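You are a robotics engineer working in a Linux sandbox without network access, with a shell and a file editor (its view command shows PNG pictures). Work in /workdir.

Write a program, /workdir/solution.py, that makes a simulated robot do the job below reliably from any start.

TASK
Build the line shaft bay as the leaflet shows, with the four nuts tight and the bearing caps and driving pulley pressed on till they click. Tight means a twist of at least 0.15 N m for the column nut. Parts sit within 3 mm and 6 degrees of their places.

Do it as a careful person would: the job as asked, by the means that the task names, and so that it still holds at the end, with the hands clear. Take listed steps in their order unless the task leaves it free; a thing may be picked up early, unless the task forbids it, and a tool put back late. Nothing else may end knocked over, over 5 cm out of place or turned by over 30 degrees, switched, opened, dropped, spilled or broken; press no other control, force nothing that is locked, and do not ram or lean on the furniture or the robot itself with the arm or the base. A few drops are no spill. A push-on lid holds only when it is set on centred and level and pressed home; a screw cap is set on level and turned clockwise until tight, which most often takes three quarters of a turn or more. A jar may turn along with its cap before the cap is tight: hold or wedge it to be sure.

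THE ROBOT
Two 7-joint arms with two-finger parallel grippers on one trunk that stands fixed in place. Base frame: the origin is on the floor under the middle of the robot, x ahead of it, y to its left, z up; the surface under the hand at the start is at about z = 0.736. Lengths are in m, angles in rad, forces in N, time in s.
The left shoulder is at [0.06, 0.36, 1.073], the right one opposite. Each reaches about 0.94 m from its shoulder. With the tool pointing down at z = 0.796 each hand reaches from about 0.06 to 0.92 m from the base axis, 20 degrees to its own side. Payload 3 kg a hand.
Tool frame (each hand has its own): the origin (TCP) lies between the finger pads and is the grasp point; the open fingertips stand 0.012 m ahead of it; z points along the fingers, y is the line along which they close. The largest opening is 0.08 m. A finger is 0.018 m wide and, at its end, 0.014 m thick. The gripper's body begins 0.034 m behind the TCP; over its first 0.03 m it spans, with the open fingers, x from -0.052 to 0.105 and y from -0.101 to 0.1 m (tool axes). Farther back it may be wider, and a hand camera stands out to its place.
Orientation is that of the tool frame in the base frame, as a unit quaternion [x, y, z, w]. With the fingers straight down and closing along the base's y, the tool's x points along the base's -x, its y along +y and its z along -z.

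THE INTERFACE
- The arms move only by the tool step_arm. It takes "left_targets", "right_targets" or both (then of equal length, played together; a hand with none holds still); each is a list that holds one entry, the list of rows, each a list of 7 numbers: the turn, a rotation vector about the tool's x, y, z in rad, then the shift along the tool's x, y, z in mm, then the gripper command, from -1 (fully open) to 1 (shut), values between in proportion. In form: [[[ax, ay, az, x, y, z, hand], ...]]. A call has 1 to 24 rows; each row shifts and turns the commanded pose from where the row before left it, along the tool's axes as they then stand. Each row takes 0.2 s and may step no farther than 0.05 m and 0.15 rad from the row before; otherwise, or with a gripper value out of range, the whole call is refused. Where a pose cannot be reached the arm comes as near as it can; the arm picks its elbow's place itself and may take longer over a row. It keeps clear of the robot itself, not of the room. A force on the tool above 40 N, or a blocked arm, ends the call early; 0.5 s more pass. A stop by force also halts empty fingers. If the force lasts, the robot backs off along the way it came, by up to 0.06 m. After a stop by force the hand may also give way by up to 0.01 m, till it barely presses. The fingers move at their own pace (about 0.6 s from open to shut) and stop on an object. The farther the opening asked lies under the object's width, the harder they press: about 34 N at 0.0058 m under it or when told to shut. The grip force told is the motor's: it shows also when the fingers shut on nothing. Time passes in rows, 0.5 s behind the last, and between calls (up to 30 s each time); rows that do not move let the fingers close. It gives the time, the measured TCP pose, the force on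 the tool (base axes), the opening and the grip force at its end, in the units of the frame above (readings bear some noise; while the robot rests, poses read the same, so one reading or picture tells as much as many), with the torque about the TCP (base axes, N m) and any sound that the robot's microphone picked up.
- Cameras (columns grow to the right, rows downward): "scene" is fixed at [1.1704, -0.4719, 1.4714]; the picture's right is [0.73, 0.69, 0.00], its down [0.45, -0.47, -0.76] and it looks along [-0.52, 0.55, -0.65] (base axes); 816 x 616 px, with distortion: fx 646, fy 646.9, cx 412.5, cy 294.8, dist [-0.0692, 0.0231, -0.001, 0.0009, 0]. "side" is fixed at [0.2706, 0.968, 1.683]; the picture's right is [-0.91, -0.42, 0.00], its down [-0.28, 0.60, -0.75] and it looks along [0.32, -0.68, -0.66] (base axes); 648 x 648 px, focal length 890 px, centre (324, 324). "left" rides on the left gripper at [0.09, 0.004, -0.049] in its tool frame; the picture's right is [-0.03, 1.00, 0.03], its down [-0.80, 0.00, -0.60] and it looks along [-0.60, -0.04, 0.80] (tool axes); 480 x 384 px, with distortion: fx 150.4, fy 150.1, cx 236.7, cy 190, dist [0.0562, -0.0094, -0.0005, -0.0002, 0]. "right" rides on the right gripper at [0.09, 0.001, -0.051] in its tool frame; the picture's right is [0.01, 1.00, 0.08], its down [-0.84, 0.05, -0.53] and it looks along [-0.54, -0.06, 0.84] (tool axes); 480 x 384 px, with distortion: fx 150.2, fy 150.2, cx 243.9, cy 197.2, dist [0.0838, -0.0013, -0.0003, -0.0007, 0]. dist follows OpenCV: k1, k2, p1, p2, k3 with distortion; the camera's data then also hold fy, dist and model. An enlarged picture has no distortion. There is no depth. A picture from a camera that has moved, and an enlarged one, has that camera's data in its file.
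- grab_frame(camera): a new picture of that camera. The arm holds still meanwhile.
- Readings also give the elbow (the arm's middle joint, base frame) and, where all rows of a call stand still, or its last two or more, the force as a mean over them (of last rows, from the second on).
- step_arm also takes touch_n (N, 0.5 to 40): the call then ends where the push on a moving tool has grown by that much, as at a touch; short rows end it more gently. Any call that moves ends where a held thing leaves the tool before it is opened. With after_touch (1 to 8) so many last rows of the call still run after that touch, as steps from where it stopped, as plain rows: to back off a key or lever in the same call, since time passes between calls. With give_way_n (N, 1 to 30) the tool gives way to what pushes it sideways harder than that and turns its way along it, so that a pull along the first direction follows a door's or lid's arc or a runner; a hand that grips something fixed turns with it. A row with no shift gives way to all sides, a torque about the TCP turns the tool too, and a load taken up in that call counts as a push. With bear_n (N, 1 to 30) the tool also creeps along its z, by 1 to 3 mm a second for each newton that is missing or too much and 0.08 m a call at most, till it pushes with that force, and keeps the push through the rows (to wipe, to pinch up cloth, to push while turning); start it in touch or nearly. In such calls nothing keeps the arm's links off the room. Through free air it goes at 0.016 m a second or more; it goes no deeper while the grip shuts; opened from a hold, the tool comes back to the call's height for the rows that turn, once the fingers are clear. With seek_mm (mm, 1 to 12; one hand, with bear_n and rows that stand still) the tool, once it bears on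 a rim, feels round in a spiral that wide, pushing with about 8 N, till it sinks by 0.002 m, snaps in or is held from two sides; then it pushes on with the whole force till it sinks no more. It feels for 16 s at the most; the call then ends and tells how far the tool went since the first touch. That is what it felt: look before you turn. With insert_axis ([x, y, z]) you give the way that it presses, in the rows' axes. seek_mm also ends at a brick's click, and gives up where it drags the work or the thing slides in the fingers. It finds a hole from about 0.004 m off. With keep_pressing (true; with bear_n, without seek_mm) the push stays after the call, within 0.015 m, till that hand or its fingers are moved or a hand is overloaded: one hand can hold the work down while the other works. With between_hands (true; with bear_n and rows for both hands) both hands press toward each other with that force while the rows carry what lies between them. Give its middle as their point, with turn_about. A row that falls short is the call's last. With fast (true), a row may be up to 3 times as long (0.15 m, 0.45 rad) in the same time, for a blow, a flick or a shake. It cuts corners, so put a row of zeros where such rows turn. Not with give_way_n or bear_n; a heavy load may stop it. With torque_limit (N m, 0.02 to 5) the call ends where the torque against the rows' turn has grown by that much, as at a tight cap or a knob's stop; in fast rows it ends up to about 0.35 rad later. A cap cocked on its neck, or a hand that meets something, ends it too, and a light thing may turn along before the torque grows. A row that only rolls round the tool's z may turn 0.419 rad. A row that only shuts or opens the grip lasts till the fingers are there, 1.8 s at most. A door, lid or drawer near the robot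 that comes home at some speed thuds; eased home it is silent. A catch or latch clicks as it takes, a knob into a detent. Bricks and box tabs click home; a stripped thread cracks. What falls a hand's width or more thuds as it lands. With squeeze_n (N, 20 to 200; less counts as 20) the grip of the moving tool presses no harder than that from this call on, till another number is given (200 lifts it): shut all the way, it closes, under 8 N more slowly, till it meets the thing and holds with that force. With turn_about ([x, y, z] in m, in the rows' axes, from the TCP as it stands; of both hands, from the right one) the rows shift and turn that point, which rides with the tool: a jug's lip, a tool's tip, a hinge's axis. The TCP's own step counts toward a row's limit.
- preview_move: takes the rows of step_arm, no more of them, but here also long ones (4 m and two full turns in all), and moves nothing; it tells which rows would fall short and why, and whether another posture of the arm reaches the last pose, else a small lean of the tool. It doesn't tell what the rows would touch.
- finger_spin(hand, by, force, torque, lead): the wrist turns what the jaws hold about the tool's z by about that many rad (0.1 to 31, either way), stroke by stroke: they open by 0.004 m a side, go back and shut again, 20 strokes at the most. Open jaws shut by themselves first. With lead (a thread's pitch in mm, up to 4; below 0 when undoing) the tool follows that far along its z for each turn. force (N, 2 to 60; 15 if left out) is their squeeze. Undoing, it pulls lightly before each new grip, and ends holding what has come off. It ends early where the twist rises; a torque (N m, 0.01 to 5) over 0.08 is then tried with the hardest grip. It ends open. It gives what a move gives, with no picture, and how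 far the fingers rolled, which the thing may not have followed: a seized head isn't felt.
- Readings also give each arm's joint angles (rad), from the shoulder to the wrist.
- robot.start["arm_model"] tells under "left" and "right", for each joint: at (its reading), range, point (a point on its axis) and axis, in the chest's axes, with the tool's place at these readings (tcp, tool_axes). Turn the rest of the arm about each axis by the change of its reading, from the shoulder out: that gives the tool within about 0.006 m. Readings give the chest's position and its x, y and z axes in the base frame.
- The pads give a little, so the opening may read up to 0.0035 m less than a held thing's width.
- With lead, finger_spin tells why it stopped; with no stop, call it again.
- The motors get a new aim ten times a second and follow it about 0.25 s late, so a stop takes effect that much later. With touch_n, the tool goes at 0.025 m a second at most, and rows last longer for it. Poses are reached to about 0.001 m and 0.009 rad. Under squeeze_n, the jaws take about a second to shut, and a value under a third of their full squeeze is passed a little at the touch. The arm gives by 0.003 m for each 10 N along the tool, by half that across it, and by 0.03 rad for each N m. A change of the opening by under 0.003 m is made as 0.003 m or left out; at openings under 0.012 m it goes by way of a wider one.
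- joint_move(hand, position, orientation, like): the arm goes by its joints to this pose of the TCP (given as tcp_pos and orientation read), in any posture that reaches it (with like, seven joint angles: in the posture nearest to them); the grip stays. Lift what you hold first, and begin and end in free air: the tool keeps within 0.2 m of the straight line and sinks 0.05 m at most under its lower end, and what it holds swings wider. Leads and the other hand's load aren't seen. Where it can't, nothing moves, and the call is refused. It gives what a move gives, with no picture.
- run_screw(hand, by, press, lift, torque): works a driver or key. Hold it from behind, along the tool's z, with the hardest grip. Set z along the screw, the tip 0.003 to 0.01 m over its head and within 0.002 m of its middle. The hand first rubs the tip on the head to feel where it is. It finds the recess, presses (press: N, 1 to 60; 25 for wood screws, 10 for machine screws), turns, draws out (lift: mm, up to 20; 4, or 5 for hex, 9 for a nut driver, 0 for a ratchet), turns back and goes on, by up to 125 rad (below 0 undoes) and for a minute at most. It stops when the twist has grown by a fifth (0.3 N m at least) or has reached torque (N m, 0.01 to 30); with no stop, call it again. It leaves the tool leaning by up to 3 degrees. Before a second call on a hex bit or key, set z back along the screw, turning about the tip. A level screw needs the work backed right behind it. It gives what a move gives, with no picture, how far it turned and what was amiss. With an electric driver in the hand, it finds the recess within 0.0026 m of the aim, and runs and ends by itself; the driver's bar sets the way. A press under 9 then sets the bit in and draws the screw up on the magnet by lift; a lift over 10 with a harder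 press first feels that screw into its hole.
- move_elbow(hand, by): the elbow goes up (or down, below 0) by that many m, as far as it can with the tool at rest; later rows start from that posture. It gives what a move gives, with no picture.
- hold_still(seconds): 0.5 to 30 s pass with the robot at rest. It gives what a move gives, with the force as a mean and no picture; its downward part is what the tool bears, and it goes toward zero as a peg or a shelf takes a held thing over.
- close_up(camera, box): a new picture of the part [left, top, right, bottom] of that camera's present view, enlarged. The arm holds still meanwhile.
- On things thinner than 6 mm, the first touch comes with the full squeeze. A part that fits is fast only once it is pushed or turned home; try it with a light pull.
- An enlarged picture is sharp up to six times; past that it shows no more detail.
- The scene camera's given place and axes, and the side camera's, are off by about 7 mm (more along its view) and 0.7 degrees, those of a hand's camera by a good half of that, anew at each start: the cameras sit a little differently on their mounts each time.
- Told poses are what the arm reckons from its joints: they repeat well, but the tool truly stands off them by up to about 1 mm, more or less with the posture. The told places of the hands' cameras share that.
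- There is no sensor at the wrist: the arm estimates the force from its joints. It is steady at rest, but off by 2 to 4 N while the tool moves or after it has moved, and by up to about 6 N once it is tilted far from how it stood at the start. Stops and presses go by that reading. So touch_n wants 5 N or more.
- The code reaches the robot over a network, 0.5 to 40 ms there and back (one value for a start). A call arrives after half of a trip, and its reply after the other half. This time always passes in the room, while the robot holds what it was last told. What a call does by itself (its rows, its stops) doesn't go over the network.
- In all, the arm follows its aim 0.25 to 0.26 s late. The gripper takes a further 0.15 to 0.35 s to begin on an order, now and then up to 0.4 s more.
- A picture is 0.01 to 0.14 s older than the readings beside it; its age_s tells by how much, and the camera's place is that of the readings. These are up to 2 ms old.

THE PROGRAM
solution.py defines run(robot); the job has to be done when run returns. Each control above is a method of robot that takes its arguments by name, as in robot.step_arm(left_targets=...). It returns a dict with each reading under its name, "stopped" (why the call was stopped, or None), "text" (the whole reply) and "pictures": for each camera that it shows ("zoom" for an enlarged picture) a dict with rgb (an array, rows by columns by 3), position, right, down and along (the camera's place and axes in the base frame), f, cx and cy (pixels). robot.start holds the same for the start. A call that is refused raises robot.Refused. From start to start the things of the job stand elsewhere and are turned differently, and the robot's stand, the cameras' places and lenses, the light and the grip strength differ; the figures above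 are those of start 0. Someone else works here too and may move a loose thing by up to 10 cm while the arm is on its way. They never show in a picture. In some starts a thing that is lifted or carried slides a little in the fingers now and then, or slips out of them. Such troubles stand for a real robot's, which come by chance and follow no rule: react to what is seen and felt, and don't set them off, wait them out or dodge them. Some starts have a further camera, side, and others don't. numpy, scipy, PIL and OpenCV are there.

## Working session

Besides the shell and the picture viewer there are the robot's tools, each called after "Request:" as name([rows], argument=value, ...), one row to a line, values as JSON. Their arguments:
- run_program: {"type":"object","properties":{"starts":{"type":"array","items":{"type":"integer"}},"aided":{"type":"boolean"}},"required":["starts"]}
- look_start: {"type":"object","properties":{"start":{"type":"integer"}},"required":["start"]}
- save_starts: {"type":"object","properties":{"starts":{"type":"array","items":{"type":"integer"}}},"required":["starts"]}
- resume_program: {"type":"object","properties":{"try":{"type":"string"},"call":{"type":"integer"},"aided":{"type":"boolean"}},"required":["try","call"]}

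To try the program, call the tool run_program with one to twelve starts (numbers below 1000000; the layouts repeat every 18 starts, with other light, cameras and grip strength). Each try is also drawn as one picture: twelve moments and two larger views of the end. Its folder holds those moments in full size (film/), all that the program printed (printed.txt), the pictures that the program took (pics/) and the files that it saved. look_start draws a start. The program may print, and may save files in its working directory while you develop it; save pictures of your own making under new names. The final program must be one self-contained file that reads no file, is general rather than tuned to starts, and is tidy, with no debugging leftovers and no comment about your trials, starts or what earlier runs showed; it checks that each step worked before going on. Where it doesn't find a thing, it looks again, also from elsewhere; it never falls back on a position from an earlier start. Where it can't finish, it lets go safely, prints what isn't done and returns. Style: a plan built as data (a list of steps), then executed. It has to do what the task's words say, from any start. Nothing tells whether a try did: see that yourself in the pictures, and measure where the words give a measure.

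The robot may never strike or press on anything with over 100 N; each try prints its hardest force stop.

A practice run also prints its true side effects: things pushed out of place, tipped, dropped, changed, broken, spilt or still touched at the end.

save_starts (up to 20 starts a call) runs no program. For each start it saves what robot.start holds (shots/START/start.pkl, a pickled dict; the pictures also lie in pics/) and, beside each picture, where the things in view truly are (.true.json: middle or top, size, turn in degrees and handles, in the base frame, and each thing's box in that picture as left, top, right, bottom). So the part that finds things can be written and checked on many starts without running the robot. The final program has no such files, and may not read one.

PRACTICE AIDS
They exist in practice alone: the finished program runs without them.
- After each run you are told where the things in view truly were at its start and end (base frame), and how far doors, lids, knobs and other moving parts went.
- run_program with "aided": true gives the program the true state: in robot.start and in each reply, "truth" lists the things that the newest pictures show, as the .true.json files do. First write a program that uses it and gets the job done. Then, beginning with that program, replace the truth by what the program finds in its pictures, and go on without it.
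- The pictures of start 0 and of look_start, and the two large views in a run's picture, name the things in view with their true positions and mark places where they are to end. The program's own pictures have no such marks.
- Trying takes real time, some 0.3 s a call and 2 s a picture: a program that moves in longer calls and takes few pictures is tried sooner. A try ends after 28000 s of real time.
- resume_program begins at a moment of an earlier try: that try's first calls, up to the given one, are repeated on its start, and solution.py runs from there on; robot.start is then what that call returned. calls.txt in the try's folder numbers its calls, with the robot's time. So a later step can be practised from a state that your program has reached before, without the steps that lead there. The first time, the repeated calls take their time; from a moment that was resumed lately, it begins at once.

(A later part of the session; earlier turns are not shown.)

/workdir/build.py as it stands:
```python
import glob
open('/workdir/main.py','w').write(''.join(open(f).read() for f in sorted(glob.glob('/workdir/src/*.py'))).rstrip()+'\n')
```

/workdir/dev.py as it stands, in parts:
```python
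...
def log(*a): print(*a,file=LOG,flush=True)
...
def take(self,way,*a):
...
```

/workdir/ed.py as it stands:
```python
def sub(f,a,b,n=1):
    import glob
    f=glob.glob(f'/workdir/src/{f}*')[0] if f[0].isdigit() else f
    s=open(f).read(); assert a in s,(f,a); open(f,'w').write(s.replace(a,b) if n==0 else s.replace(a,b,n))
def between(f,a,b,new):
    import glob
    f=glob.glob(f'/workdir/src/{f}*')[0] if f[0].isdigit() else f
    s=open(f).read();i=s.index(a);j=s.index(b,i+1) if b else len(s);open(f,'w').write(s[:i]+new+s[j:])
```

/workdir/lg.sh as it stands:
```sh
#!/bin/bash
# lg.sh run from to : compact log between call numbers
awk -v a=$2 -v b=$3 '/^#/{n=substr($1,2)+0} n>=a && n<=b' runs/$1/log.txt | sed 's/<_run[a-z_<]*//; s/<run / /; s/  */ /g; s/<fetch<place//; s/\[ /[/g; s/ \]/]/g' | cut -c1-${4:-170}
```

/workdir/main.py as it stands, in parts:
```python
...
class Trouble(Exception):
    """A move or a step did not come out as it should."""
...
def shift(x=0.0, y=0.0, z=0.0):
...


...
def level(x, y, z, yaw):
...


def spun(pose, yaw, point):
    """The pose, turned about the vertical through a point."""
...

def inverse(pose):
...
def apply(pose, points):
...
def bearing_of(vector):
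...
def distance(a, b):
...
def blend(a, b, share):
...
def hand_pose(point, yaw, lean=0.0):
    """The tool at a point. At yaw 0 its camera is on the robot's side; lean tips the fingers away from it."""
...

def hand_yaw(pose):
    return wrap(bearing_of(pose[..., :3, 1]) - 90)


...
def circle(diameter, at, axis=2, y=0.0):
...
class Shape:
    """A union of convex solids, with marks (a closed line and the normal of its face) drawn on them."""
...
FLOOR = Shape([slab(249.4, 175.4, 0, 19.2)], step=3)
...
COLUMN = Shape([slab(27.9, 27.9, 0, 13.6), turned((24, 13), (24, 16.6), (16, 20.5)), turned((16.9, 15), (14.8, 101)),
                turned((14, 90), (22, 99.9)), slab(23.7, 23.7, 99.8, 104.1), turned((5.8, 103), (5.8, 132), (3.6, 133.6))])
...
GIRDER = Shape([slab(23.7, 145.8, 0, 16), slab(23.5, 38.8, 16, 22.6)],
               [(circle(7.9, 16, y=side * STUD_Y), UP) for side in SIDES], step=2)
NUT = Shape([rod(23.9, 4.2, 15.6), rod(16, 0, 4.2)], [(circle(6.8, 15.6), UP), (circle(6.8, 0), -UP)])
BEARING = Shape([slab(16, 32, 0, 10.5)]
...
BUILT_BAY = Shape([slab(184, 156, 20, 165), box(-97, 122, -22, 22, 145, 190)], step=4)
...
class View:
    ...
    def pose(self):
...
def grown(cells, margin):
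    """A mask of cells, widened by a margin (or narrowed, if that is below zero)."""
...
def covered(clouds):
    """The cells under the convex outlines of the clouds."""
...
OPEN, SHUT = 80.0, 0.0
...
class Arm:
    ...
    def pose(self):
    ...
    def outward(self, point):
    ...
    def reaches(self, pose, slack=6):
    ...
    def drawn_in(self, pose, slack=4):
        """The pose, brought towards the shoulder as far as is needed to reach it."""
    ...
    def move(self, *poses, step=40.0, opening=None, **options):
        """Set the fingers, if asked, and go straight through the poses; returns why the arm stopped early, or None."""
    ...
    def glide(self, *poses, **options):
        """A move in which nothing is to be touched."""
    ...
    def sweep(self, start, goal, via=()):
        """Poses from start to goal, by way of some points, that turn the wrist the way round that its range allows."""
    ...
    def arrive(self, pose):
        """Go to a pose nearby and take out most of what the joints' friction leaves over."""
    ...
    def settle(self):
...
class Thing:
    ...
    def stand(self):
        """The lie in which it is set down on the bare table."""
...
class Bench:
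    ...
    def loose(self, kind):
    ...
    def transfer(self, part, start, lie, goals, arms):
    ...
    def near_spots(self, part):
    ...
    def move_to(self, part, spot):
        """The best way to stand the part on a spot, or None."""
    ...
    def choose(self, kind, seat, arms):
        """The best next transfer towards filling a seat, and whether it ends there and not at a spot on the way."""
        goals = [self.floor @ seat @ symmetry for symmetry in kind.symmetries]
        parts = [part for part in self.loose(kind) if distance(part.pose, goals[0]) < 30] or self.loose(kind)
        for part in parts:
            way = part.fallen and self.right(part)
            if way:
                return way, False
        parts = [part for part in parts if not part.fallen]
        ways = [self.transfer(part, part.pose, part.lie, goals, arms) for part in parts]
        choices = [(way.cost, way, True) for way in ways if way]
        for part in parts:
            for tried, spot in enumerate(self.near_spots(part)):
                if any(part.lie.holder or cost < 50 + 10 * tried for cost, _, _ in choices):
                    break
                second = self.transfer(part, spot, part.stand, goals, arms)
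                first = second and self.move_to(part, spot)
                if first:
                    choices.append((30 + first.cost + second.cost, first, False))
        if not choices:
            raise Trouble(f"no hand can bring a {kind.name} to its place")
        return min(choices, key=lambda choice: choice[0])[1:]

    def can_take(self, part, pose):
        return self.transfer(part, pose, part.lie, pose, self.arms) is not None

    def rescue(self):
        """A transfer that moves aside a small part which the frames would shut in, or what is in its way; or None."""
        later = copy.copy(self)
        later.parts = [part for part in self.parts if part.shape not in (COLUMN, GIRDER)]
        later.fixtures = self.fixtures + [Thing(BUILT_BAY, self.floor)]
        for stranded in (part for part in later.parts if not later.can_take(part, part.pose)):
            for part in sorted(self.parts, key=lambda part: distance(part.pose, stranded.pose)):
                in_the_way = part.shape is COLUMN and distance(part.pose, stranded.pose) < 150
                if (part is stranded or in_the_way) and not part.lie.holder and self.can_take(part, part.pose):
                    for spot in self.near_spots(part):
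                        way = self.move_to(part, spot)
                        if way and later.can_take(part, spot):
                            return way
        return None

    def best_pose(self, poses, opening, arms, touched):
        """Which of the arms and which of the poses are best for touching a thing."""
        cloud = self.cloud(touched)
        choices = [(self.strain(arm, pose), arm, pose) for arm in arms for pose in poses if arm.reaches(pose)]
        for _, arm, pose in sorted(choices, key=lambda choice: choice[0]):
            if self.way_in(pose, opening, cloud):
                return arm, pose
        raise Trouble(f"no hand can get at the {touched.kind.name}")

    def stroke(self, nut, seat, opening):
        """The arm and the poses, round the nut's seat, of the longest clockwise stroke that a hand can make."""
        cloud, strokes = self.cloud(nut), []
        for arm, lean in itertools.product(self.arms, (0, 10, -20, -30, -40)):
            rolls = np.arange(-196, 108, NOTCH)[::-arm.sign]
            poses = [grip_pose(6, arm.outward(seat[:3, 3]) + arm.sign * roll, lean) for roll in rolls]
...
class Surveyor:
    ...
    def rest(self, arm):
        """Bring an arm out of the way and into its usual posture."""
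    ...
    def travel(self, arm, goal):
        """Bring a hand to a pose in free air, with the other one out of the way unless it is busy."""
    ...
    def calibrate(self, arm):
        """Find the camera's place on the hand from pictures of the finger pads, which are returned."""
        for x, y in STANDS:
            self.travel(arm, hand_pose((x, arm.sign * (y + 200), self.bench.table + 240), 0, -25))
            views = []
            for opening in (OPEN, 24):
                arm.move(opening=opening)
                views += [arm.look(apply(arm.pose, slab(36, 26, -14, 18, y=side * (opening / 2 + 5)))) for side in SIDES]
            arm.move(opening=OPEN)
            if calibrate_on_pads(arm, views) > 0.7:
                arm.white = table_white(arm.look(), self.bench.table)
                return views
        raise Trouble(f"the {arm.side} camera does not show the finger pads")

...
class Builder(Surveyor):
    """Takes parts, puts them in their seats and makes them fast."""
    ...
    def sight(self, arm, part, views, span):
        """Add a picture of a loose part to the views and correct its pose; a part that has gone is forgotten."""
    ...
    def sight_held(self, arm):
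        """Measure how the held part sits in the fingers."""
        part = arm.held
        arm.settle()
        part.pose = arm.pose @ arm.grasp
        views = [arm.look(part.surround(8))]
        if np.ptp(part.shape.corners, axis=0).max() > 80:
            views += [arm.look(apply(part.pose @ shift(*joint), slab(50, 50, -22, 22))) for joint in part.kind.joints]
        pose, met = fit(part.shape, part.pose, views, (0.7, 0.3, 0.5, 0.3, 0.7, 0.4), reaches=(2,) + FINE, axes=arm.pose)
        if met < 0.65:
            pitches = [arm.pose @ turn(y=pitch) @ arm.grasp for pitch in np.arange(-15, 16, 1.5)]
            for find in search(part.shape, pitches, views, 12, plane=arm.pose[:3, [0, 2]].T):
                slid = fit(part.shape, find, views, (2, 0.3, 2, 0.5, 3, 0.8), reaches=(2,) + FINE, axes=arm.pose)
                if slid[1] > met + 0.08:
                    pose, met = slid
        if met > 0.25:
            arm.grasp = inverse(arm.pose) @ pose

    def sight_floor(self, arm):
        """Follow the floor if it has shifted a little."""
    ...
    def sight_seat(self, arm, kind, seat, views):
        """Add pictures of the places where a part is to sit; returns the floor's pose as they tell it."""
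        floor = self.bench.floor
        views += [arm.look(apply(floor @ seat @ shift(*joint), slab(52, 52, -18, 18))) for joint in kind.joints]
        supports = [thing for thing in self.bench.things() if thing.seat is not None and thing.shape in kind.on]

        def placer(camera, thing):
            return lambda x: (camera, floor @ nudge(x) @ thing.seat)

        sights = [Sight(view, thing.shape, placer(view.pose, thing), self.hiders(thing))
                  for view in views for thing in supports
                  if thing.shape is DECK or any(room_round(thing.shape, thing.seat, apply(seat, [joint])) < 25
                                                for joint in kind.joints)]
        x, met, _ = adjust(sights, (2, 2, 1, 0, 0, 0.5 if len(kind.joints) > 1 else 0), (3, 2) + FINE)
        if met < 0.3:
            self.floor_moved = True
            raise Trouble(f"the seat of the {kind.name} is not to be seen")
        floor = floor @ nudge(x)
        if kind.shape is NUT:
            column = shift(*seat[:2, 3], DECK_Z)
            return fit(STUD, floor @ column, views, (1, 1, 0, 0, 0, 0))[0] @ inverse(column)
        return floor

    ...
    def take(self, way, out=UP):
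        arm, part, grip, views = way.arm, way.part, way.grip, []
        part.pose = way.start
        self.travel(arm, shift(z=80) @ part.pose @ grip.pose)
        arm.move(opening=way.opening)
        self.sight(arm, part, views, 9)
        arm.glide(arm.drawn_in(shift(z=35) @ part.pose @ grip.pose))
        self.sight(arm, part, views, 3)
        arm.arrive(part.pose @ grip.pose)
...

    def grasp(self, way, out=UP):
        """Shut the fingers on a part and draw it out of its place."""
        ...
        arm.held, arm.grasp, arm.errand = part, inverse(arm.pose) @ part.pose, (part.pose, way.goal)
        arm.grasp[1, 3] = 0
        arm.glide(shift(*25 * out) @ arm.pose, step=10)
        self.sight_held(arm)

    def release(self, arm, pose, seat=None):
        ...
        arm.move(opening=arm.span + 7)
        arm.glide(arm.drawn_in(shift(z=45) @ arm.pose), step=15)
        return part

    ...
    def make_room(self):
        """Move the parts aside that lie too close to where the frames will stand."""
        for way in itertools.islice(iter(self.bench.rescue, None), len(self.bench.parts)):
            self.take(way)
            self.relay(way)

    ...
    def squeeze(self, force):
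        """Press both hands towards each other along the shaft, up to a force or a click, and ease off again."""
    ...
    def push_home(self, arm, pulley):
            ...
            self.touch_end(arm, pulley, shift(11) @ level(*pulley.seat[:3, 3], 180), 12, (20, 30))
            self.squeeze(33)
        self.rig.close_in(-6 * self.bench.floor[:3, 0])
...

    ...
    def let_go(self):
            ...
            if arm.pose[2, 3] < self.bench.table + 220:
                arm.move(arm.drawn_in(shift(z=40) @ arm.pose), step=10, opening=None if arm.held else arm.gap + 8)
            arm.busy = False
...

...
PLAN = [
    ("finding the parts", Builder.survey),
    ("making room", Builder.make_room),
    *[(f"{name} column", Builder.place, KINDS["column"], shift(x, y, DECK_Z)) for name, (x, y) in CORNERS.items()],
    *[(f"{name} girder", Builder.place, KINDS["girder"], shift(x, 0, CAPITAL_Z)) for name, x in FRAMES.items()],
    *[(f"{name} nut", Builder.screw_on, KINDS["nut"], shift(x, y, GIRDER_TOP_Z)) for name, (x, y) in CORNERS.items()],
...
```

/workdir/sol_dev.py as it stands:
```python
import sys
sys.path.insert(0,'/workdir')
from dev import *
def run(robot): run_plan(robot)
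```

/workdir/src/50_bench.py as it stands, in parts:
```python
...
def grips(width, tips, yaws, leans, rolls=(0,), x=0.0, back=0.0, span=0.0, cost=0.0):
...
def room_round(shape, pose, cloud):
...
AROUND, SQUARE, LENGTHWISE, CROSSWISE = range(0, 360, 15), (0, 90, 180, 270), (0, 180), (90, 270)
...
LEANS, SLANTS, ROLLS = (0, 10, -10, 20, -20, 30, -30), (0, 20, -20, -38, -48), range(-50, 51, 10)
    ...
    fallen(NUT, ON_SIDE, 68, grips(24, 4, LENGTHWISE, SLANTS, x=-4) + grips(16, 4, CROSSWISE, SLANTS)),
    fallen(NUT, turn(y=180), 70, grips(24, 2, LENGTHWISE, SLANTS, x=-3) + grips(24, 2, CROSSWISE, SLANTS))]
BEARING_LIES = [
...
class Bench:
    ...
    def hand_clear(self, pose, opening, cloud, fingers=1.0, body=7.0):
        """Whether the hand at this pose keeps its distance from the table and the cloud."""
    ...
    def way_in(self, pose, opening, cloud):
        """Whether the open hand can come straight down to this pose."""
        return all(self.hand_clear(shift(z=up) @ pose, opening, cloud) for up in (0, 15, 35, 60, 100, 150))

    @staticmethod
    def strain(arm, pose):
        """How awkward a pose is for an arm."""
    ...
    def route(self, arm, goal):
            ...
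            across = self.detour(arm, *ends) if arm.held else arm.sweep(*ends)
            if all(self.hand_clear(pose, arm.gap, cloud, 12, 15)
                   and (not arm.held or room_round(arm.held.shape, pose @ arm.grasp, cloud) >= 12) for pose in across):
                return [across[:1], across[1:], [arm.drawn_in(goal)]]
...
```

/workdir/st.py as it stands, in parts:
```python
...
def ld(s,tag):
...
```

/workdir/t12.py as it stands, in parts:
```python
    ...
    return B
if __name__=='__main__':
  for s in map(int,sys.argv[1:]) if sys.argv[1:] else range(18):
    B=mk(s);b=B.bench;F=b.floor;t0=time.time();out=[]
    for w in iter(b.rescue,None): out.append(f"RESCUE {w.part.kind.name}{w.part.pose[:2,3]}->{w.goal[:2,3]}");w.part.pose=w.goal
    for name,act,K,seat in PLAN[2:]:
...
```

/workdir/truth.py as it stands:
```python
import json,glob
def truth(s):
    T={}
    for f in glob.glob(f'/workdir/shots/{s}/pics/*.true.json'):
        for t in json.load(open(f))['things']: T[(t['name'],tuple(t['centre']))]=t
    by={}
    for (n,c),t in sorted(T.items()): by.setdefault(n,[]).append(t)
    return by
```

```bash
cd /workdir && grep -h -B1 "heard: snap" runs/03[02]_*/log.txt | grep squeeze | grep -v snap | sed 's/.*| R p[^F]*//' | tr '\n' ' '; cat > solution.py <<'E'
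import sys
sys.path.insert(0,'/workdir')
from main import *
np.set_printoptions(precision=2,suppress=True,linewidth=200)
def run(robot):
    B=Builder(robot);rng=np.random.default_rng(1);arm=B.arms[1];B.rest(B.arms[0])
    res={}
    for i in range(14):
        p=np.array([rng.uniform(650,800),rng.uniform(-280,-20),950])
        T=hand_pose(p,arm.outward(p)+rng.uniform(-50,10),rng.choice([0,0,10]))
        at=lambda z:shift(z=z)@T
        err=lambda:(arm.pose-T)[:2,3]
        for v in range(4):
            arm.glide(*arm.sweep(arm.pose,spun(at(50),-60,p))[1:]);arm.settle()
            arm.glide(at(10),step=20);arm.settle();e=[]
            if v==0:
                arm.arrive(at(2));e.append(err());arm.move(blend(arm.pose,at(-7.5),.25),step=3,touch_n=7);e.append(err())
            if v==1:
                for z in (6,3): arm.glide(at(z));e.append(err())
                arm.move(at(0),step=3,touch_n=7);e.append(err())
            if v==2:
                for z in (8,6,4,2): arm.glide(at(z));e.append(err())
                arm.move(at(0),step=3,touch_n=7);e.append(err())
            if v==3:
                for z in (8,6,4,2): arm.glide(shift(*.4*err())@at(z));e.append(err())
                arm.move(blend(arm.pose,at(-7.5),.25),step=3,touch_n=7);e.append(err())
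            res.setdefault(v,[]).append(np.linalg.norm(e,axis=1))
    for v,r in res.items(): print(v,np.mean(r,0),np.max(r,0))
E
```

```text
F[ -4.4 -15.   -3. ] g11.8 #1278 t1911 step l squeeze<press_on<_run_module_as_main  p[762.5 108.2 912.8] F[-7.6 19.5  2.9] M-0.05 g0.0/22 R p[ 817.5 -116.7  909.5] F[  4.7 -18.2  -0.9] g11.9 #911 t1282 step l squeeze<press_on<_run_module_as_main  p[760.3 231.2 907.1] F[-3.1 15.4  3.3] M-0.05 g0.0/22 R p[796.8   1.1 904.5] F[  2.4 -13.4  -0.1] g12.3 #1060 t1365 step l squeeze<press_on<_run_module_as_main  p[723.1  39.  897.7] F[-5.3 15.9  2.4] M0.03 g0.0/33 R p[ 762.8 -190.1  895.9] F[  2.7 -15.8   1.2] g11.9 #1087 t1481 step l squeeze<push_home<press_on  p[739.6   3.7 904.8] F[-3.1 18.   0.7] M0.06 g0.0/30 R p[ 742.7 -228.7  902.4] F[  4.2 -17.8  -1.5] g12.9 #1081 t1441 step l squeeze<push_home<press_on  p[718.9  -1.9 909. ] F[-7.2 15.7  2.3] M-0.08 g0.0/25 R p[ 787.1 -221.6  907.9] F[  3.9 -16.2  -2.5] g11.6 #1081 t1579 step l squeeze<push_home<press_on  p[781.5 160.8 902.3] F[ 2.  20.   1.5] M0.03 g0.0/34 R p[743.3 -67.3 898.1] F[ -5.6 -17.8   1. ] g11.3 #1079 t1439 step l squeeze<push_home<press_on  p[ 780.4 -114.2  913. ] F[ 1.3 15.3  1.2] M0.10 g0.0/32 R p[ 753.7 -344.4  910.6] F[ -1.3 -14.6   2.2] g11.8 #1057 t1368 step l squeeze<push_home<press_on  p[726.3   5.3 915.8] F[ 0.9 12.9  2.1] M0.06 g0.0/22 R p[ 715.4 -225.6  910.8] F[ -2.2 -13.6   0.2] g12.5 #1196 t1576 step l squeeze<push_home<press_on  p[796.1 -12.9 914.6] F[ 0.7 18.   4.3] M-0.06 g0.0/22 R p[ 756.4 -241.3  910.7] F[ -3.1 -19.3   0.7] g12.2 
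```

Request:
run_program(starts=[32], aided=true)

```text
start 32: the program ran to its end; ended at 520 s after 438 calls; force stops 0; side effects: none; picture: runs/033_start32/film.png
truly, at the start (base frame, m): bay floor middle [0.759, -0.131, 0.756], turned -94.0 degrees; bay column middle [0.888, 0.051, 0.808], turned -119.0 degrees; bay column middle [0.932, 0.147, 0.808], turned -147.0 degrees; bay column middle [0.842, -0.382, 0.808], turned -73.0 degrees; bay column middle [0.867, -0.465, 0.808], turned -59.0 degrees; bay girder middle [0.731, 0.226, 0.752], turned -99.0 degrees; shaft bearing middle [0.632, 0.055, 0.755], turned 89.0 degrees; bay girder middle [0.815, 0.31, 0.752], turned -75.0 degrees; shaft bearing middle [0.62, 0.108, 0.755], turned -100.0 degrees; line shaft middle [0.692, -0.404, 0.774], turned 146.0 degrees; column nut middle [0.596, -0.03, 0.749], turned -113.0 degrees; column nut middle [0.597, -0.098, 0.749], turned -96.0 degrees; column nut middle [0.603, -0.175, 0.749], turned -61.0 degrees; column nut middle [0.56, -0.181, 0.749], turned -88.0 degrees; bearing cap middle [0.832, 0.137, 0.753], turned 112.0 degrees; bearing cap middle [0.787, 0.102, 0.753], turned -81.0 degrees
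truly, at the end (base frame, m): bay floor middle [0.759, -0.131, 0.756], turned -94.0 degrees; bay column middle [0.888, 0.051, 0.808], turned -119.0 degrees; bay column middle [0.932, 0.147, 0.808], turned -147.0 degrees; bay column middle [0.842, -0.382, 0.808], turned -73.0 degrees; bay column middle [0.867, -0.465, 0.808], turned -59.0 degrees; bay girder middle [0.731, 0.226, 0.752], turned -99.0 degrees; shaft bearing middle [0.632, 0.055, 0.755], turned 89.0 degrees; bay girder middle [0.815, 0.31, 0.752], turned -75.0 degrees; shaft bearing middle [0.62, 0.108, 0.755], turned -100.0 degrees; line shaft middle [0.692, -0.404, 0.774], turned 146.0 degrees; column nut middle [0.596, -0.03, 0.749], turned -113.0 degrees; column nut middle [0.597, -0.098, 0.749], turned -96.0 degrees; column nut middle [0.603, -0.175, 0.749], turned -61.0 degrees; column nut middle [0.56, -0.181, 0.749], turned -88.0 degrees; bearing cap middle [0.832, 0.137, 0.753], turned 112.0 degrees; bearing cap middle [0.787, 0.102, 0.753], turned -81.0 degrees
0 [0.44 0.35] [0.71 0.89]
1 [0.46 0.6  0.61] [0.9  1.1  0.88]
2 [0.37 0.52 0.54 0.61 0.55] [0.8  1.05 1.07 1.22 1.08]
3 [0.46 0.47 0.44 0.37 0.3 ] [0.94 0.82 0.78 0.84 0.48]
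```

```bash
cd /workdir && cp sol_dev.py solution.py; cat > hs.py <<'E'
import re,sys,glob,collections,numpy as np
S=collections.defaultdict(list)
for run in sorted(glob.glob(f'runs/{sys.argv[1]}_*')):
    G=collections.defaultdict(list)
    for n,c,w,k,m in re.findall(r'fit(\d+) @(\d+) ([a-z_]+)\S* (\w+) met ([\d.]+)',open(run+'/log.txt').read()): G[w,k,c].append((float(m),n))
    for (w,k,c),v in G.items():
        S[w,k].append(v[0][0] if w=='sight_held' else max(v)[0])
        if w=='sight_held' and len(v)>1 and (k!='NUT' or len(sys.argv)>2): print(run[9:],k,c,v[0],max(v[1:]),end='; ')
print()
for k in sorted(S):
    if k[0]!='identify': print(*k,len(S[k]),np.percentile(S[k],[0,10,50,90]).round(2))
E
python3 hs.py 032
```

```text
start10 BEARING 745 (0.39, '230') (0.81, '233'); start11 COLUMN 172 (0.65, '69') (0.68, '71'); start11 COLUMN 229 (0.63, '89') (0.64, '90'); start11 COLUMN 238 (0.64, '95') (0.64, '97'); start13 COLUMN 206 (0.6, '71') (0.6, '74'); start17 COLUMN 155 (0.65, '67') (0.6, '68'); start17 COLUMN 188 (0.62, '80') (0.62, '83'); start17 GIRDER 346 (0.63, '126') (0.64, '129'); start17 GIRDER 357 (0.64, '132') (0.64, '134'); start18 COLUMN 193 (0.55, '66') (0.57, '68'); start18 COLUMN 226 (0.62, '79') (0.62, '80'); start18 COLUMN 306 (0.63, '107') (0.66, '110'); start18 COLUMN 312 (0.63, '111') (0.65, '113'); start18 GIRDER 409 (0.63, '141') (0.63, '144'); start18 GIRDER 420 (0.63, '147') (0.63, '150'); start23 SHAFT 807 (0.65, '253') (0.69, '256'); start30 COLUMN 194 (0.61, '64') (0.61, '67'); start30 COLUMN 226 (0.63, '77') (0.64, '79'); start30 COLUMN 287 (0.62, '96') (0.62, '97'); start32 COLUMN 180 (0.65, '71') (0.67, '72'); start34 COLUMN 196 (0.65, '79') (0.67, '80'); start34 COLUMN 205 (0.6, '85') (0.6, '86'); start34 SHAFT 690 (0.63, '233')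 (0.64, '234'); start34 SHAFT 702 (0.65, '239') (0.65, '241'); start34 CAP 806 (0.47, '280') (0.55, '282'); start34 CAP 811 (0.29, '284') (0.41, '287'); 
calibrate DECK 20 [0.72 0.76 0.8  0.85]
calibrate PAD 20 [0.94 0.98 0.99 0.99]
find_floor DECK 10 [0.7  0.7  0.79 0.85]
find_leaflet LEAFLET 10 [0.59 0.6  0.67 0.72]
inspect BEARING 14 [0.71 0.73 0.82 0.86]
inspect CAP 12 [0.78 0.79 0.86 0.88]
inspect COLUMN 40 [0.53 0.58 0.62 0.72]
inspect GIRDER 19 [0.66 0.67 0.73 0.78]
inspect NUT 36 [0.22 0.69 0.77 0.85]
inspect SHAFT 9 [0.19 0.2  0.68 0.74]
locate CAP 12 [0.82 0.82 0.86 0.88]
locate NUT 66 [0.7  0.81 0.86 0.9 ]
locate PULLEY 11 [0.8  0.81 0.83 0.87]
locate SHAFT 22 [0.48 0.6  0.73 0.8 ]
sight BEARING 36 [0.68 0.76 0.82 0.88]
sight CAP 37 [0.04 0.79 0.86 0.91]
sight COLUMN 90 [0.54 0.66 0.76 0.83]
sight GIRDER 53 [0.09 0.66 0.78 0.86]
sight NUT 86 [0.11 0.76 0.84 0.89]
sight PULLEY 22 [0.65 0.7  0.74 0.83]
sight SHAFT 14 [0.69 0.74 0.77 0.8 ]
sight_floor DECK 139 [0.36 0.52 0.72 0.8 ]
sight_held BEARING 39 [0.39 0.77 0.83 0.87]
sight_held CAP 35 [0.29 0.81 0.89 0.92]
sight_held COLUMN 89 [0.55 0.63 0.71 0.76]
sight_held GIRDER 51 [0.63 0.66 0.72 0.76]
sight_held NUT 90 [0.35 0.62 0.72 0.78]
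sight_held PULLEY 32 [0.75 0.79 0.85 0.88]
sight_held SHAFT 14 [0.63 0.65 0.68 0.72]
sight_seat BEARING 38 [0.7  0.74 0.79 0.84]
sight_seat COLUMN 86 [0.35 0.46 0.57 0.7 ]
sight_seat DECK 80 [0.53 0.67 0.78 0.84]
sight_seat GIRDER 74 [0.42 0.47 0.56 0.65]
sight_seat STUD 88 [0.57 0.7  0.82 0.86]
```

```bash
cd /workdir && python3 mo.py 3 032_start34:o278 o282 o287 032_start10:o230 o233 032_start30:o249; ./lg.sh 032_start34 796 822 140 | grep -v "hold\|go<" | cut -c1-140
```

```text
#796 t1082 step r take<take<fetch p[575.1 -164. 845.] F[0.1 -0.7 0.4] M-0.08 g46.1/0 
 fit276 @798 sight<take<take CAP met 0.79 len 171 x [-0.37 0.15 -0.36 0. 0. -0.05]
 fit277 @798 sight<take<take CAP met 0.79 len 171 x [0.37 -0.04 -0.3 0. 0. 3.89]
 fit278 @798 sight<take<take CAP met 0.79 len 171 x [-0.18 0.29 -0.36 0. 0. -4.]
#799 t1084 step r take<take<fetch p[574.3 -163.2 800.8] F[0.1 0.2 1.1] M-0.02 g46.1/0 
 fit279 @801 sight<take<take CAP met 0.80 len 342 x [1.33 -0.15 -0.42 0. 0. -0.12]
#802 t1086 step r arrive<take<take p[574.8 -163.3 764.4] F[0.8 -1.2 0.4] M0.00 g46.1/0 
#803 t1088 step r grasp<take<take p[574.8 -163.1 764.4] F[0. -1. 0.] M-0.10 g23.5/28 
#804 t1089 step r grasp<take<take p[575.4 -162.7 789.] F[1. -0.7 0.8] M-0.11 g23.5/28 
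 fit280 @806 sight_held<grasp<take CAP met 0.47 len 142 x [-0.46 -0.22 -0.29 -0.01 -0.04 -0.02]
 fit281 @806 sight_held<grasp<take CAP met 0.55 len 99 x [-0.22 0.36 0.11 -0.13 -0.1 0.15]
 fit282 @806 sight_held<grasp<take CAP met 0.55 len 126 x [0.26 0.23 -0.16 0.17 0.34 -0.2]
 fit283 @806 sight_held<grasp<take CAP met 0.48 len 130 x [-0.21 -0.17 0.12 -0.01 -0.13 0.01]
 fit284 @811 sight_held<lower<set_down CAP met 0.29 len 97 x [-0.28 0.22 -0.25 -0.04 0.06 0.04]
 fit285 @811 sight_held<lower<set_down CAP met 0.35 len 129 x [-0.31 -0.15 0.26 0.04 0.49 0.28]
 fit286 @811 sight_held<lower<set_down CAP met 0.40 len 126 x [-0.49 -0.08 -0.02 -0.17 0.21 0.25]
 fit287 @811 sight_held<lower<set_down CAP met 0.41 len 127 x [-0.53 -0.09 0.12 -0.18 1.51 0.28]
#812 t1099 step r lower<set_down<relay p[591.1 107.2 770.6] F[1.4 0.3 0.3] M0.04 g23.5/28 
#813 t1100 step r lower<set_down<relay {'touch_n': 6} p[590.9 107.4 764.9] F[0.6 -1.4 1.9] M0.11 g23.5/28 
#814 t1101 step r release<set_down<relay p[590.6 106.9 763.9] F[0.5 -1.1 0.6] M0.04 g31.4/0 
#815 t1102 step r release<set_down<relay p[590.6 106.3 808.4] F[0.4 -0.7 1.3] M0.00 g31.4/0 
#818 t1111 join r straighten<rest<travel {'hand': 'right', 'position': [0.6202, -0.5592, 1.0583], 'orientation': [-0.002, 1.0, 0.003, 0.001]
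 fit288 @823 identify<identify<scan NUT met 0.49 len 128 x [-0.1 -0.18 -0. 0. 0. -5.28]
 fit289 @823 identify<identify<scan NUT met 0.54 len 128 x [-1.12 -1.96 -0. 0. 0. 5.65]
 fit290 @823 identify<identify<scan CAP met 0.66 len 201 x [0.16 0.76 -0.06 0. 0. 3.]
 fit291 @823 identify<identify<scan CAP met 0.66 len 201 x [-0.67 -0.71 -0.04 0. 0. -4.81]
 fit292 @823 identify<identify<scan CAP met 0.56 len 189 x [-0.14 -0.61 -0.07 0. 0. 3.26]
 fit293 @823 identify<identify<scan CAP met 0.47 len 223 x [0.07 -1.1 0.01 0. 0. 1.14]
 ID [598. 113.] nut0:0.25 nut1:0.54 nut2:0.20 bea0:0.25 bea1:0.42 bea2:0.39 cap0:0.32 cap1:0.66 cap2:0.47 ADDED
 TAKE cap 1 left w33 cost35 [591. 107. 765.] yaw-29 tilt20 roll-4 bend[-4. 1.] slack262 -> [591. 176. 767.] yaw-30 tilt46 roll-8 bend[84. 6.
```

View /workdir/v/a.png

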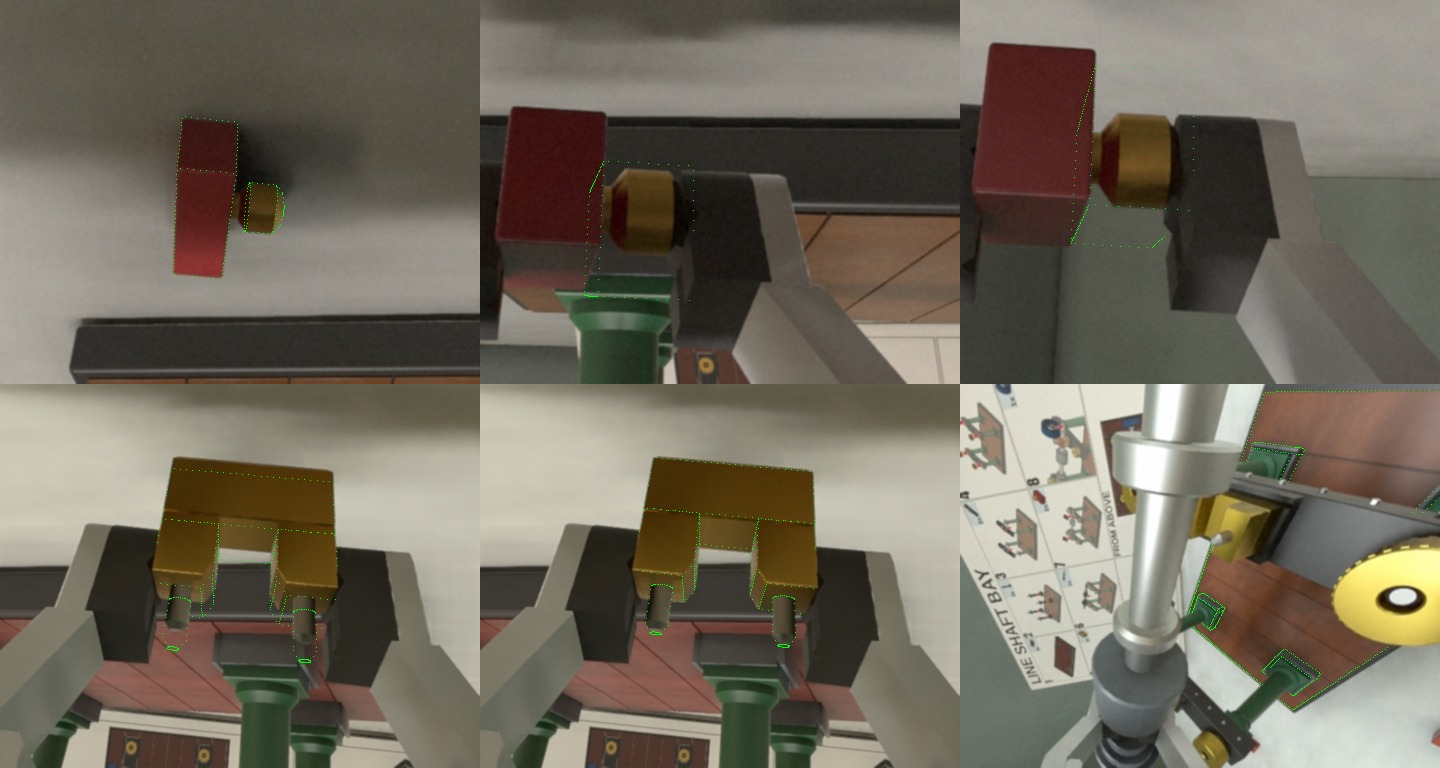

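```bash
cd /workdir && cp -r src old/src_032 && python3 - <<'E'
from ed import *
sub('20','''NUT = Shape([rod(23.9, 4.2, 15.6), rod(16, 0, 4.2)], [(circle(6.8, 15.6), UP), (circle(6.8, 0), -UP)])''',
'''NUT = Shape([rod(24, 4.4, 15.6), rod(18, 0.3, 4.4)],
            [(circle(23, 16), UP), (circle(6.7, 15.6), UP), (circle(17.6, 0), -UP), (circle(6.7, 0.3), -UP)], creases=False)''')
sub('10','''def hand_yaw(pose):''','''def lifted(pose, height):
    """The tool, raised in the plane between its fingers, so that they pass a part without hooking it."""
    rise = (0, 0, 1) - pose[2, 1] * pose[:3, 1]
    return shift(*height * rise / np.linalg.norm(rise)) @ pose


def hand_yaw(pose):''')
sub('50','''        """Whether the open hand can come straight down to this pose."""
        return all(self.hand_clear(shift(z=up) @ pose, opening, cloud) for up in (0, 15, 35, 60, 100, 150))
''','''        """Whether the open hand can come down to this pose."""
        poses = [lifted(pose, up) for up in (0, 15, 35)]
        poses += [shift(z=up) @ poses[-1] for up in (25, 65, 115)]
        return all(self.hand_clear(pose, opening, cloud) for pose in poses)

    def passes(self, arm, pose, cloud):
        """Whether the hand at this pose, with what it holds, has room to spare."""
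        return (self.hand_clear(pose, arm.gap, cloud, 12, 15)
                and (not arm.held or room_round(arm.held.shape, pose @ arm.grasp, cloud) >= 12))

    def askance(self, arm, pose, point):
        """Poses that swing about the vertical through a point, from a second angle of view to the given pose."""
        def free(pose):
            return arm.reaches(pose, -15) and self.passes(arm, arm.drawn_in(pose), cloud)

        cloud = self.cloud()
        swings = [[pose, *itertools.takewhile(free, (spun(pose, side * yaw, point) for yaw in (15, 30, 45, 60)))]
                  for side in SIDES]
        best = max(swings, key=lambda swing: len(swing) - self.strain(arm, swing[-1]) / 30)
        return [arm.drawn_in(pose) for pose in best[::-1]]
''')
sub('50','''            if all(self.hand_clear(pose, arm.gap, cloud, 12, 15)
                   and (not arm.held or room_round(arm.held.shape, pose @ arm.grasp, cloud) >= 12) for pose in across):''',
'''            if all(self.passes(arm, pose, cloud) for pose in across):''')
sub('50','''grips(24, 2, LENGTHWISE, SLANTS, x=-3) + grips(24, 2, CROSSWISE, SLANTS))]''','''grips(24, 2, LENGTHWISE, SLANTS, x=-3), AROUND)]''')
between('70','''        self.travel(arm, shift(z=80) @ part.pose @ grip.pose)''','''        self.sight(arm, part, views, 3)''','''        swing = self.bench.askance(arm, shift(z=45) @ lifted(part.pose @ grip.pose, 35), part.middle)
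        self.travel(arm, swing[0])
        self.sight(arm, part, views, 9)
        arm.glide(*swing)
        arm.glide(arm.drawn_in(lifted(part.pose @ grip.pose, 35)), opening=way.opening)
''')
sub('70','''        arm.grasp[1, 3] = 0''','''        arm.grasp[1, 3] = inverse(grip.pose)[1, 3]''')
sub('70','''        arm.glide(arm.drawn_in(shift(z=45) @ arm.pose), step=15)
        return part''','''        arm.glide(arm.drawn_in(lifted(arm.pose, 45)), step=15)
        return part''')
sub('70','''arm.move(arm.drawn_in(shift(z=40) @ arm.pose), step=10, opening=None if arm.held else arm.gap + 8)''',
'''above = shift(z=40) @ arm.pose if arm.held else lifted(arm.pose, 40)
                arm.move(arm.drawn_in(above), step=10, opening=None if arm.held else arm.gap + 8)''')
between('70','''        views = []
        self.travel(arm, shift(z=kind.depth + 50)''','''        self.sight_held(arm)
        floor = self.sight_seat''','''        views, goal = [], self.bench.floor @ seat
        swing = self.bench.askance(arm, shift(z=kind.depth + 50) @ goal @ inverse(arm.grasp) @ shift(y=20), goal[:3, 3])
        self.travel(arm, swing[0])
        self.sight_floor(arm)
        floor = self.sight_seat(arm, kind, seat, views)
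        arm.glide(*swing, arm.drawn_in(shift(z=kind.depth + 10) @ floor @ seat @ inverse(arm.grasp)), step=20)
''')
sub('70','views, (1, 1, 0, 0, 0, 0))[0]','views, (1, 1, 0.5, 0, 0, 0))[0]')
sub('70','np.arange(-15, 16, 1.5)','np.arange(-30, 31, 1.5)')
sub('70','self.squeeze(33)','self.squeeze(28)')
E
grep -n "def rescue" -A16 src/50_bench.py | head -5
```

```text
359:    def rescue(self):
360-        """A transfer that moves aside a small part which the frames would shut in, or what is in its way; or None."""
361-        later = copy.copy(self)
362-        later.parts = [part for part in self.parts if part.shape not in (COLUMN, GIRDER)]
363-        later.fixtures = self.fixtures + [Thing(BUILT_BAY, self.floor)]
```

```bash
cd /workdir && python3 - <<'E'
from ed import *
sub('50','''        """Whether the hand at this pose, with what it holds, has room to spare."""
        return (self.hand_clear(pose, arm.gap, cloud, 12, 15)
                and (not arm.held or room_round(arm.held.shape, pose @ arm.grasp, cloud) >= 12))
''','''        """Whether the hand at this pose has room to spare for what it holds, or else for opening."""
        if not self.hand_clear(pose, arm.gap, cloud, 12, 15):
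            return False
        if arm.held:
            return room_round(arm.held.shape, pose @ arm.grasp, cloud) >= 12
        return self.hand_clear(pose, OPEN, cloud, 12, 15)
''')
between('50','''    def can_take(self, part, pose):''','''    def best_pose(''','''    def can_take(self, part, pose):
        return self.transfer(part, pose, part.lie, pose, self.arms) is not None

    def without(self, parts, *fixtures):
        """The bench as it would be with some parts gone and more fixtures on it."""
        bench = copy.copy(self)
        bench.parts, bench.fixtures = [part for part in self.parts if part not in parts], [*self.fixtures, *fixtures]
        return bench

    def built(self):
        """The bench as it will be once the frames stand."""
        return self.without([part for part in self.parts if part.shape in (COLUMN, GIRDER)], Thing(BUILT_BAY, self.floor))

    def shut_in(self):
        """The small parts that no hand could take with the frames standing."""
        built = self.built()
        return (part for part in built.parts if not built.can_take(part, part.pose))

    def rescues(self, parts):
        """Transfers that bring one of these parts, or else a neighbour that is in its way, to a free spot."""
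        for stranded in parts:
            near = [part for part in self.parts
                    if part.seat is None and not part.lie.holder and distance(part.pose, stranded.pose) < 150]
            near.sort(key=lambda part: (part is not stranded, not self.without([part]).can_take(stranded, stranded.pose),
                                        distance(part.pose, stranded.pose) - part.shape.high[2]))
            for part in near:
                for spot in self.near_spots(part) if self.can_take(part, part.pose) else ():
                    way = self.move_to(part, spot)
                    if way and distance(spot, stranded.pose) > 60 and self.built().can_take(part, spot):
                        yield way

''')
sub('50','''        parts = [part for part in parts if not part.fallen]
        ways = [self.transfer(part, part.pose, part.lie, goals, arms) for part in parts]
        choices = [(way.cost, way, True) for way in ways if way]
        for part in parts:''','''        upright = [part for part in parts if not part.fallen]
        ways = [self.transfer(part, part.pose, part.lie, goals, arms) for part in upright]
        choices = [(way.cost, way, True) for way in ways if way]
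        for part in upright:''')
sub('50','''        if not choices:
            raise Trouble(f"no hand can bring a {kind.name} to its place")
        return min(choices, key=lambda choice: choice[0])[1:]''','''        if choices:
            return min(choices, key=lambda choice: choice[0])[1:]
        for way in self.rescues(parts):
            return way, False
        raise Trouble(f"no hand can bring a {kind.name} to its place")''')
sub('70','''        for way in itertools.islice(iter(self.bench.rescue, None), len(self.bench.parts)):
            self.take(way)''','''        for _ in self.bench.parts:
            way = next(self.bench.rescues(self.bench.shut_in()), None)
            if not way:
                break
            self.take(way)''')
sub('t12.py','iter(b.rescue,None)','iter(lambda:next(b.rescues(b.shut_in()),None),None)')
E
python3 build.py; cat > t22.py <<'E'
"""Monte Carlo: the next part is shifted / dropped near its path; can the planner finish that step?"""
from st import *
import os,collections
seed=int(sys.argv[1]);rng=np.random.default_rng(seed);T=time.time();stat=collections.Counter()
STARTS=[18,39,23,10,11,30,32,34,17,1,4,6,7,8,9,15]
def case(s,k,mode,sd):
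    rng=np.random.default_rng(sd)
    B,b=ld(s,k);name,_,K,seat=PLAN[k];arms=b.arms[K.name=='pulley':]
    seat=shift(25*(K.name=='pulley'),0,6*(K.name=='nut'))@seat
    p=b.choose(K,seat,arms)[0].part;cloud=b.cloud(p)
    if mode=='move' and p.lie.holder: return None
    for _ in range(200):
        if mode=='move':
            a=rng.uniform(0,6.3);r=rng.uniform(30,100);lie=p.lie;pose=shift(r*np.cos(a),r*np.sin(a))@p.pose
        else:
            lies=[l for l in K.lies if not l.holder];lie=lies[rng.integers(len(lies))]
            q=p.pose[:2,3]+(apply(b.floor,seat[:3,3])[:2]-p.pose[:2,3])*rng.uniform(0,.7)+rng.normal(0,20,2)
            pose=level(*q,b.table,rng.uniform(0,360))@lie.pose
        if room_round(K.shape,pose,cloud)>1 and room_round(FLOOR,b.floor,[np.r_[apply(pose,K.shape.middle)[:2],b.table+5]])>0 and (grown(b.top,8)|~covered([apply(pose,K.shape.corners)])).all(): break
    else: return None
    p.pose,p.lie=pose,lie
    return b,p,K,seat,arms
def solve(b,p,K,seat,arms):
    b.parts=[q for q in b.parts];out=''
    others=[q for q in b.loose(K) if q is not p]
    for q in others: b.parts.remove(q)
    for _ in range(8):
        try: w,d=b.choose(K,seat,arms)
        except Trouble: return out+'X'
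        if d: return out+'.'
        q=w.part;q.pose=w.goal;out+='m' if q is p else 'o'
        if q.fallen and abs(w.goal[2,2]-q.lie.pose[2,2])>.2:
            i=q.kind.lies.index(q.lie);n=1 if (K.name=='nut' and i==2) else 0
            yaw=bearing_of(w.goal[:3,1])-90
            q.lie=q.kind.lies[n];q.pose=level(*w.goal[:2,3],b.table,yaw)@q.lie.pose;out=out[:-1]+'t'
    return out+'X'
if __name__=='__main__':
  while time.time()-T<float(sys.argv[2]):
    s=rng.choice(STARTS);k=rng.integers(2,18);mode=rng.choice(['move','drop']);sd=rng.integers(1000)
    if not os.path.exists(f'states/{s}_{k}.pkl'): continue
    c=case(s,k,mode,sd)
    if not c: continue
    b,p,K=c[:3];li=K.lies.index(p.lie);loc=apply(inverse(b.floor),p.middle)[:2].round();t=time.time();yaw=bearing_of((inverse(b.floor)@p.pose@inverse(p.lie.pose))[:3,0])
    r=solve(*c);stat[mode,r[-1]]+=1
    if r[-1]=='X' or len(r)>4 or time.time()-t>40: print(s,k,mode,sd,K.name,li,loc,round(yaw),r,round(time.time()-t),flush=True)
  print(stat)
E
(python3 t22.py 1 500 > v/m1.txt 2>&1 &) ; python3 t22.py 2 500 > v/m2.txt 2>&1; sleep 20; cat v/m1.txt v/m2.txt
```

```text
8 14 drop 538 shaft 1 [160. -10.] 95 X 7
32 11 move 776 nut 0 [ 107. -107.] 94 X 6
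34 12 drop 852 bearing 2 [-173.  -49.] 68 oX 3
10 11 drop 260 nut 2 [  62. -105.] -79 X 6
39 12 drop 787 bearing 0 [ -94. -113.] 127 ooooooooX 68
8 5 drop 802 column 1 [161.  54.] -105 X 1
1 6 drop 7 girder 1 [-205.  -61.] 33 ooX 3
34 5 drop 639 column 1 [-155.   82.] -87 oooX 6
8 14 drop 963 shaft 1 [159. -20.] 93 X 9
4 14 drop 211 shaft 1 [152. -51.] -97 X 9
6 7 drop 576 girder 1 [-164.   25.] -164 oooX 5
17 5 move 132 column 0 [-212.  236.] 98 X 4
15 6 drop 768 girder 1 [-206.  -44.] -104 ooX 5
6 5 move 905 column 0 [186. 225.] 109 X 4
4 14 drop 605 shaft 1 [156. -64.] -95 X 10
30 14 drop 251 shaft 1 [161.  38.] 101 X 5
6 4 drop 717 column 1 [-279.  175.] -41 oX 2
6 5 drop 536 column 1 [190. 131.] 166 X 1
18 8 drop 685 nut 1 [  37. -114.] -71 X 2
18 9 drop 884 nut 0 [  90. -111.] 0 X 7
23 7 drop 21 girder 0 [-249.  -70.] -36 ooooooooX 26
7 14 drop 337 shaft 1 [191.  27.] 72 X 15
34 8 drop 82 nut 1 [ -75. -113.] 121 ooooooooX 16
4 12 drop 616 bearing 1 [-156.  -14.] -78 oX 3
39 7 drop 755 girder 1 [-283.  -32.] 18 omtm. 4
32 3 drop 166 column 1 [211.  86.] -144 X 1
32 5 drop 477 column 1 [-228.  146.] -168 ooX 3
32 6 drop 286 girder 0 [-187.  -26.] 7 ooooooooX 48
18 17 drop 961 pulley 1 [178. -33.] 101 X 14
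34 6 drop 391 girder 0 [-150.   36.] 5 ooX 12
7 11 drop 131 nut 1 [  90. -109.] 143 X 1
17 6 move 657 girder 0 [-304.   43.] 3 ooX 8
9 17 drop 683 pulley 2 [168. -54.] -45 X 9
6 16 drop 775 cap 2 [-168. -101.] -48 X 1
39 13 drop 339 bearing 1 [-171.  -74.] -68 ooX 3
11 16 move 835 cap 0 [-139.  104.] 131 X 4
17 9 drop 620 nut 2 [ 102. -109.] -28 X 4
39 13 drop 555 bearing 1 [-166.  -75.] 128 ooX 4
9 15 drop 546 cap 0 [-144.  -35.] -25 X 10
23 17 drop 244 pulley 1 [ 102. -124.] -147 X 9
32 5 move 65 column 0 [-317.  213.] 128 X 4
23 5 move 939 column 0 [-238.  124.] 72 X 4
1 16 drop 919 cap 2 [-173.  -40.] 54 X 1
34 14 drop 617 shaft 1 [197.  12.] -79 X 12
7 13 drop 880 bearing 2 [-204.  -58.] -7 ooX 3
7 5 move 221 column 0 [-343.  113.] 129 X 4
39 11 drop 257 nut 2 [  53. -103.] 85 X 7
10 5 drop 829 column 1 [240. 150.] 40 X 1
4 7 drop 260 girder 1 [-267.    6.] -92 omtm. 3
10 13 move 279 bearing 0 [-290.  192.] 37 X 2
30 14 drop 371 shaft 1 [178.  51.] -101 X 5
32 4 drop 922 column 1 [-184.  116.] 37 X 1
11 16 drop 610 cap 2 [-142.   53.] -58 X 1
7 4 drop 943 column 1 [-206.   -1.] 39 oX 2
8 4 move 456 column 0 [220. 136.] 62 X 4
10 2 drop 939 column 1 [ 89. 125.] -4 X 1
11 10 drop 57 nut 0 [ -83. -106.] -145 ooooooooX 82
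34 14 drop 367 shaft 1 [152.  -3.] 88 X 14
4 10 move 66 nut 0 [  42. -103.] 76 X 9
32 4 drop 204 column 1 [-152.   61.] 98 ooX 4
15 16 move 662 cap 0 [-104. -108.] -174 X 10
6 11 drop 979 nut 2 [ 112. -118.] -86 X 6
39 4 drop 629 column 1 [-147.    4.] -89 ooooooooX 12
Counter({(np.str_('move'), '.'): 128, (np.str_('drop'), '.'): 126, (np.str_('drop'), 'X'): 22, (np.str_('move'), 'X'): 9})
```

```bash
cd /workdir && tail -1 v/m1.txt; for s in 18 10 34 17; do grep -B3 -A60 "slipped out" runs/032_start$s/log.txt | grep "left the tool\|ADDED\|slipped" | sed 's/  */ /g; s/J\[.*\] | //; s/F\[[^]]*\]//' | cut -c1-150; done
```

```text
7 11 drop 131 nut 1 [  90. -109.] 143 X 1
#135 t162 step r grasp<take<take p[692.3 -99.4 774.9]  M0.06 g0.0/33 stopped in row 3 (right hand): the held thing left the tool; the commanded pose i
!! making room: the nut slipped out of the fingers
 ID [693. -99.] nut0:0.63 nut1:0.39 nut2:0.28 bea0:0.24 bea1:0.20 bea2:0.34 cap0:0.26 cap1:0.22 cap2:0.32 ADDED
#284 t338 step r go<travel<line_up p[ 943.9 -145.4 939.5]  M0.01 g0.0/34 stopped in row 2 (right hand): the held thing left the tool; the commanded po
!! near right column: the column slipped out of the fingers
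 ID [ 836. -183.] col0:0.31 col1:0.86 ADDED
 ID [ 605. -143.] col0:0.41 col1:0.85 ADDED
#345 t379 step l go<travel<lower p[563.9 136. 794.3]  M-0.12 g0.0/29 stopped in row 10 (left hand): the held thing left the tool; the commanded pose i
!! right girder: the girder slipped out of the fingers
 ID [565. 134.] gir0:0.83 gir1:0.44 ADDED
#787 t1064 step r go<travel<line_up p[ 636.5 -167.4 984. ]  M0.00 g0.0/19 heard: thud | stopped in row 11 (right hand): the held thing left the tool; 
!! right cap: the cap slipped out of the fingers
 ID [ 569. -164.] nut0:0.33 nut1:0.53 nut2:0.27 bea0:0.36 bea1:0.46 bea2:0.45 cap0:0.40 cap1:0.64 cap2:0.50 ADDED
 ID [598. 113.] nut0:0.25 nut1:0.54 nut2:0.20 bea0:0.25 bea1:0.42 bea2:0.39 cap0:0.32 cap1:0.66 cap2:0.47 ADDED
#470 t548 step r go<travel<line_up p[ 525.7 -244.7 924.1]  M-0.12 g0.0/20 heard: thud | stopped in row 5 (right hand): the held thing left the tool; t
!! far right nut: the nut slipped out of the fingers
 ID [ 576. -322.] nut0:0.76 nut1:0.29 nut2:0.46 bea0:0.27 bea1:0.26 bea2:0.31 cap0:0.29 cap1:0.26 cap2:0.33 ADDED
#626 t794 step r go<travel<line_up p[ 586.3 -147.4 906. ]  M0.07 g0.0/19 stopped in row 4 (right hand): the held thing left the tool; the commanded po
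!! near left nut: the nut slipped out of the fingers
 ID [ 612. -185.] nut0:0.35 nut1:0.43 nut2:0.55 bea0:0.31 bea1:0.35 bea2:0.43 cap0:0.35 cap1:0.32 cap2:0.49 ADDED
```

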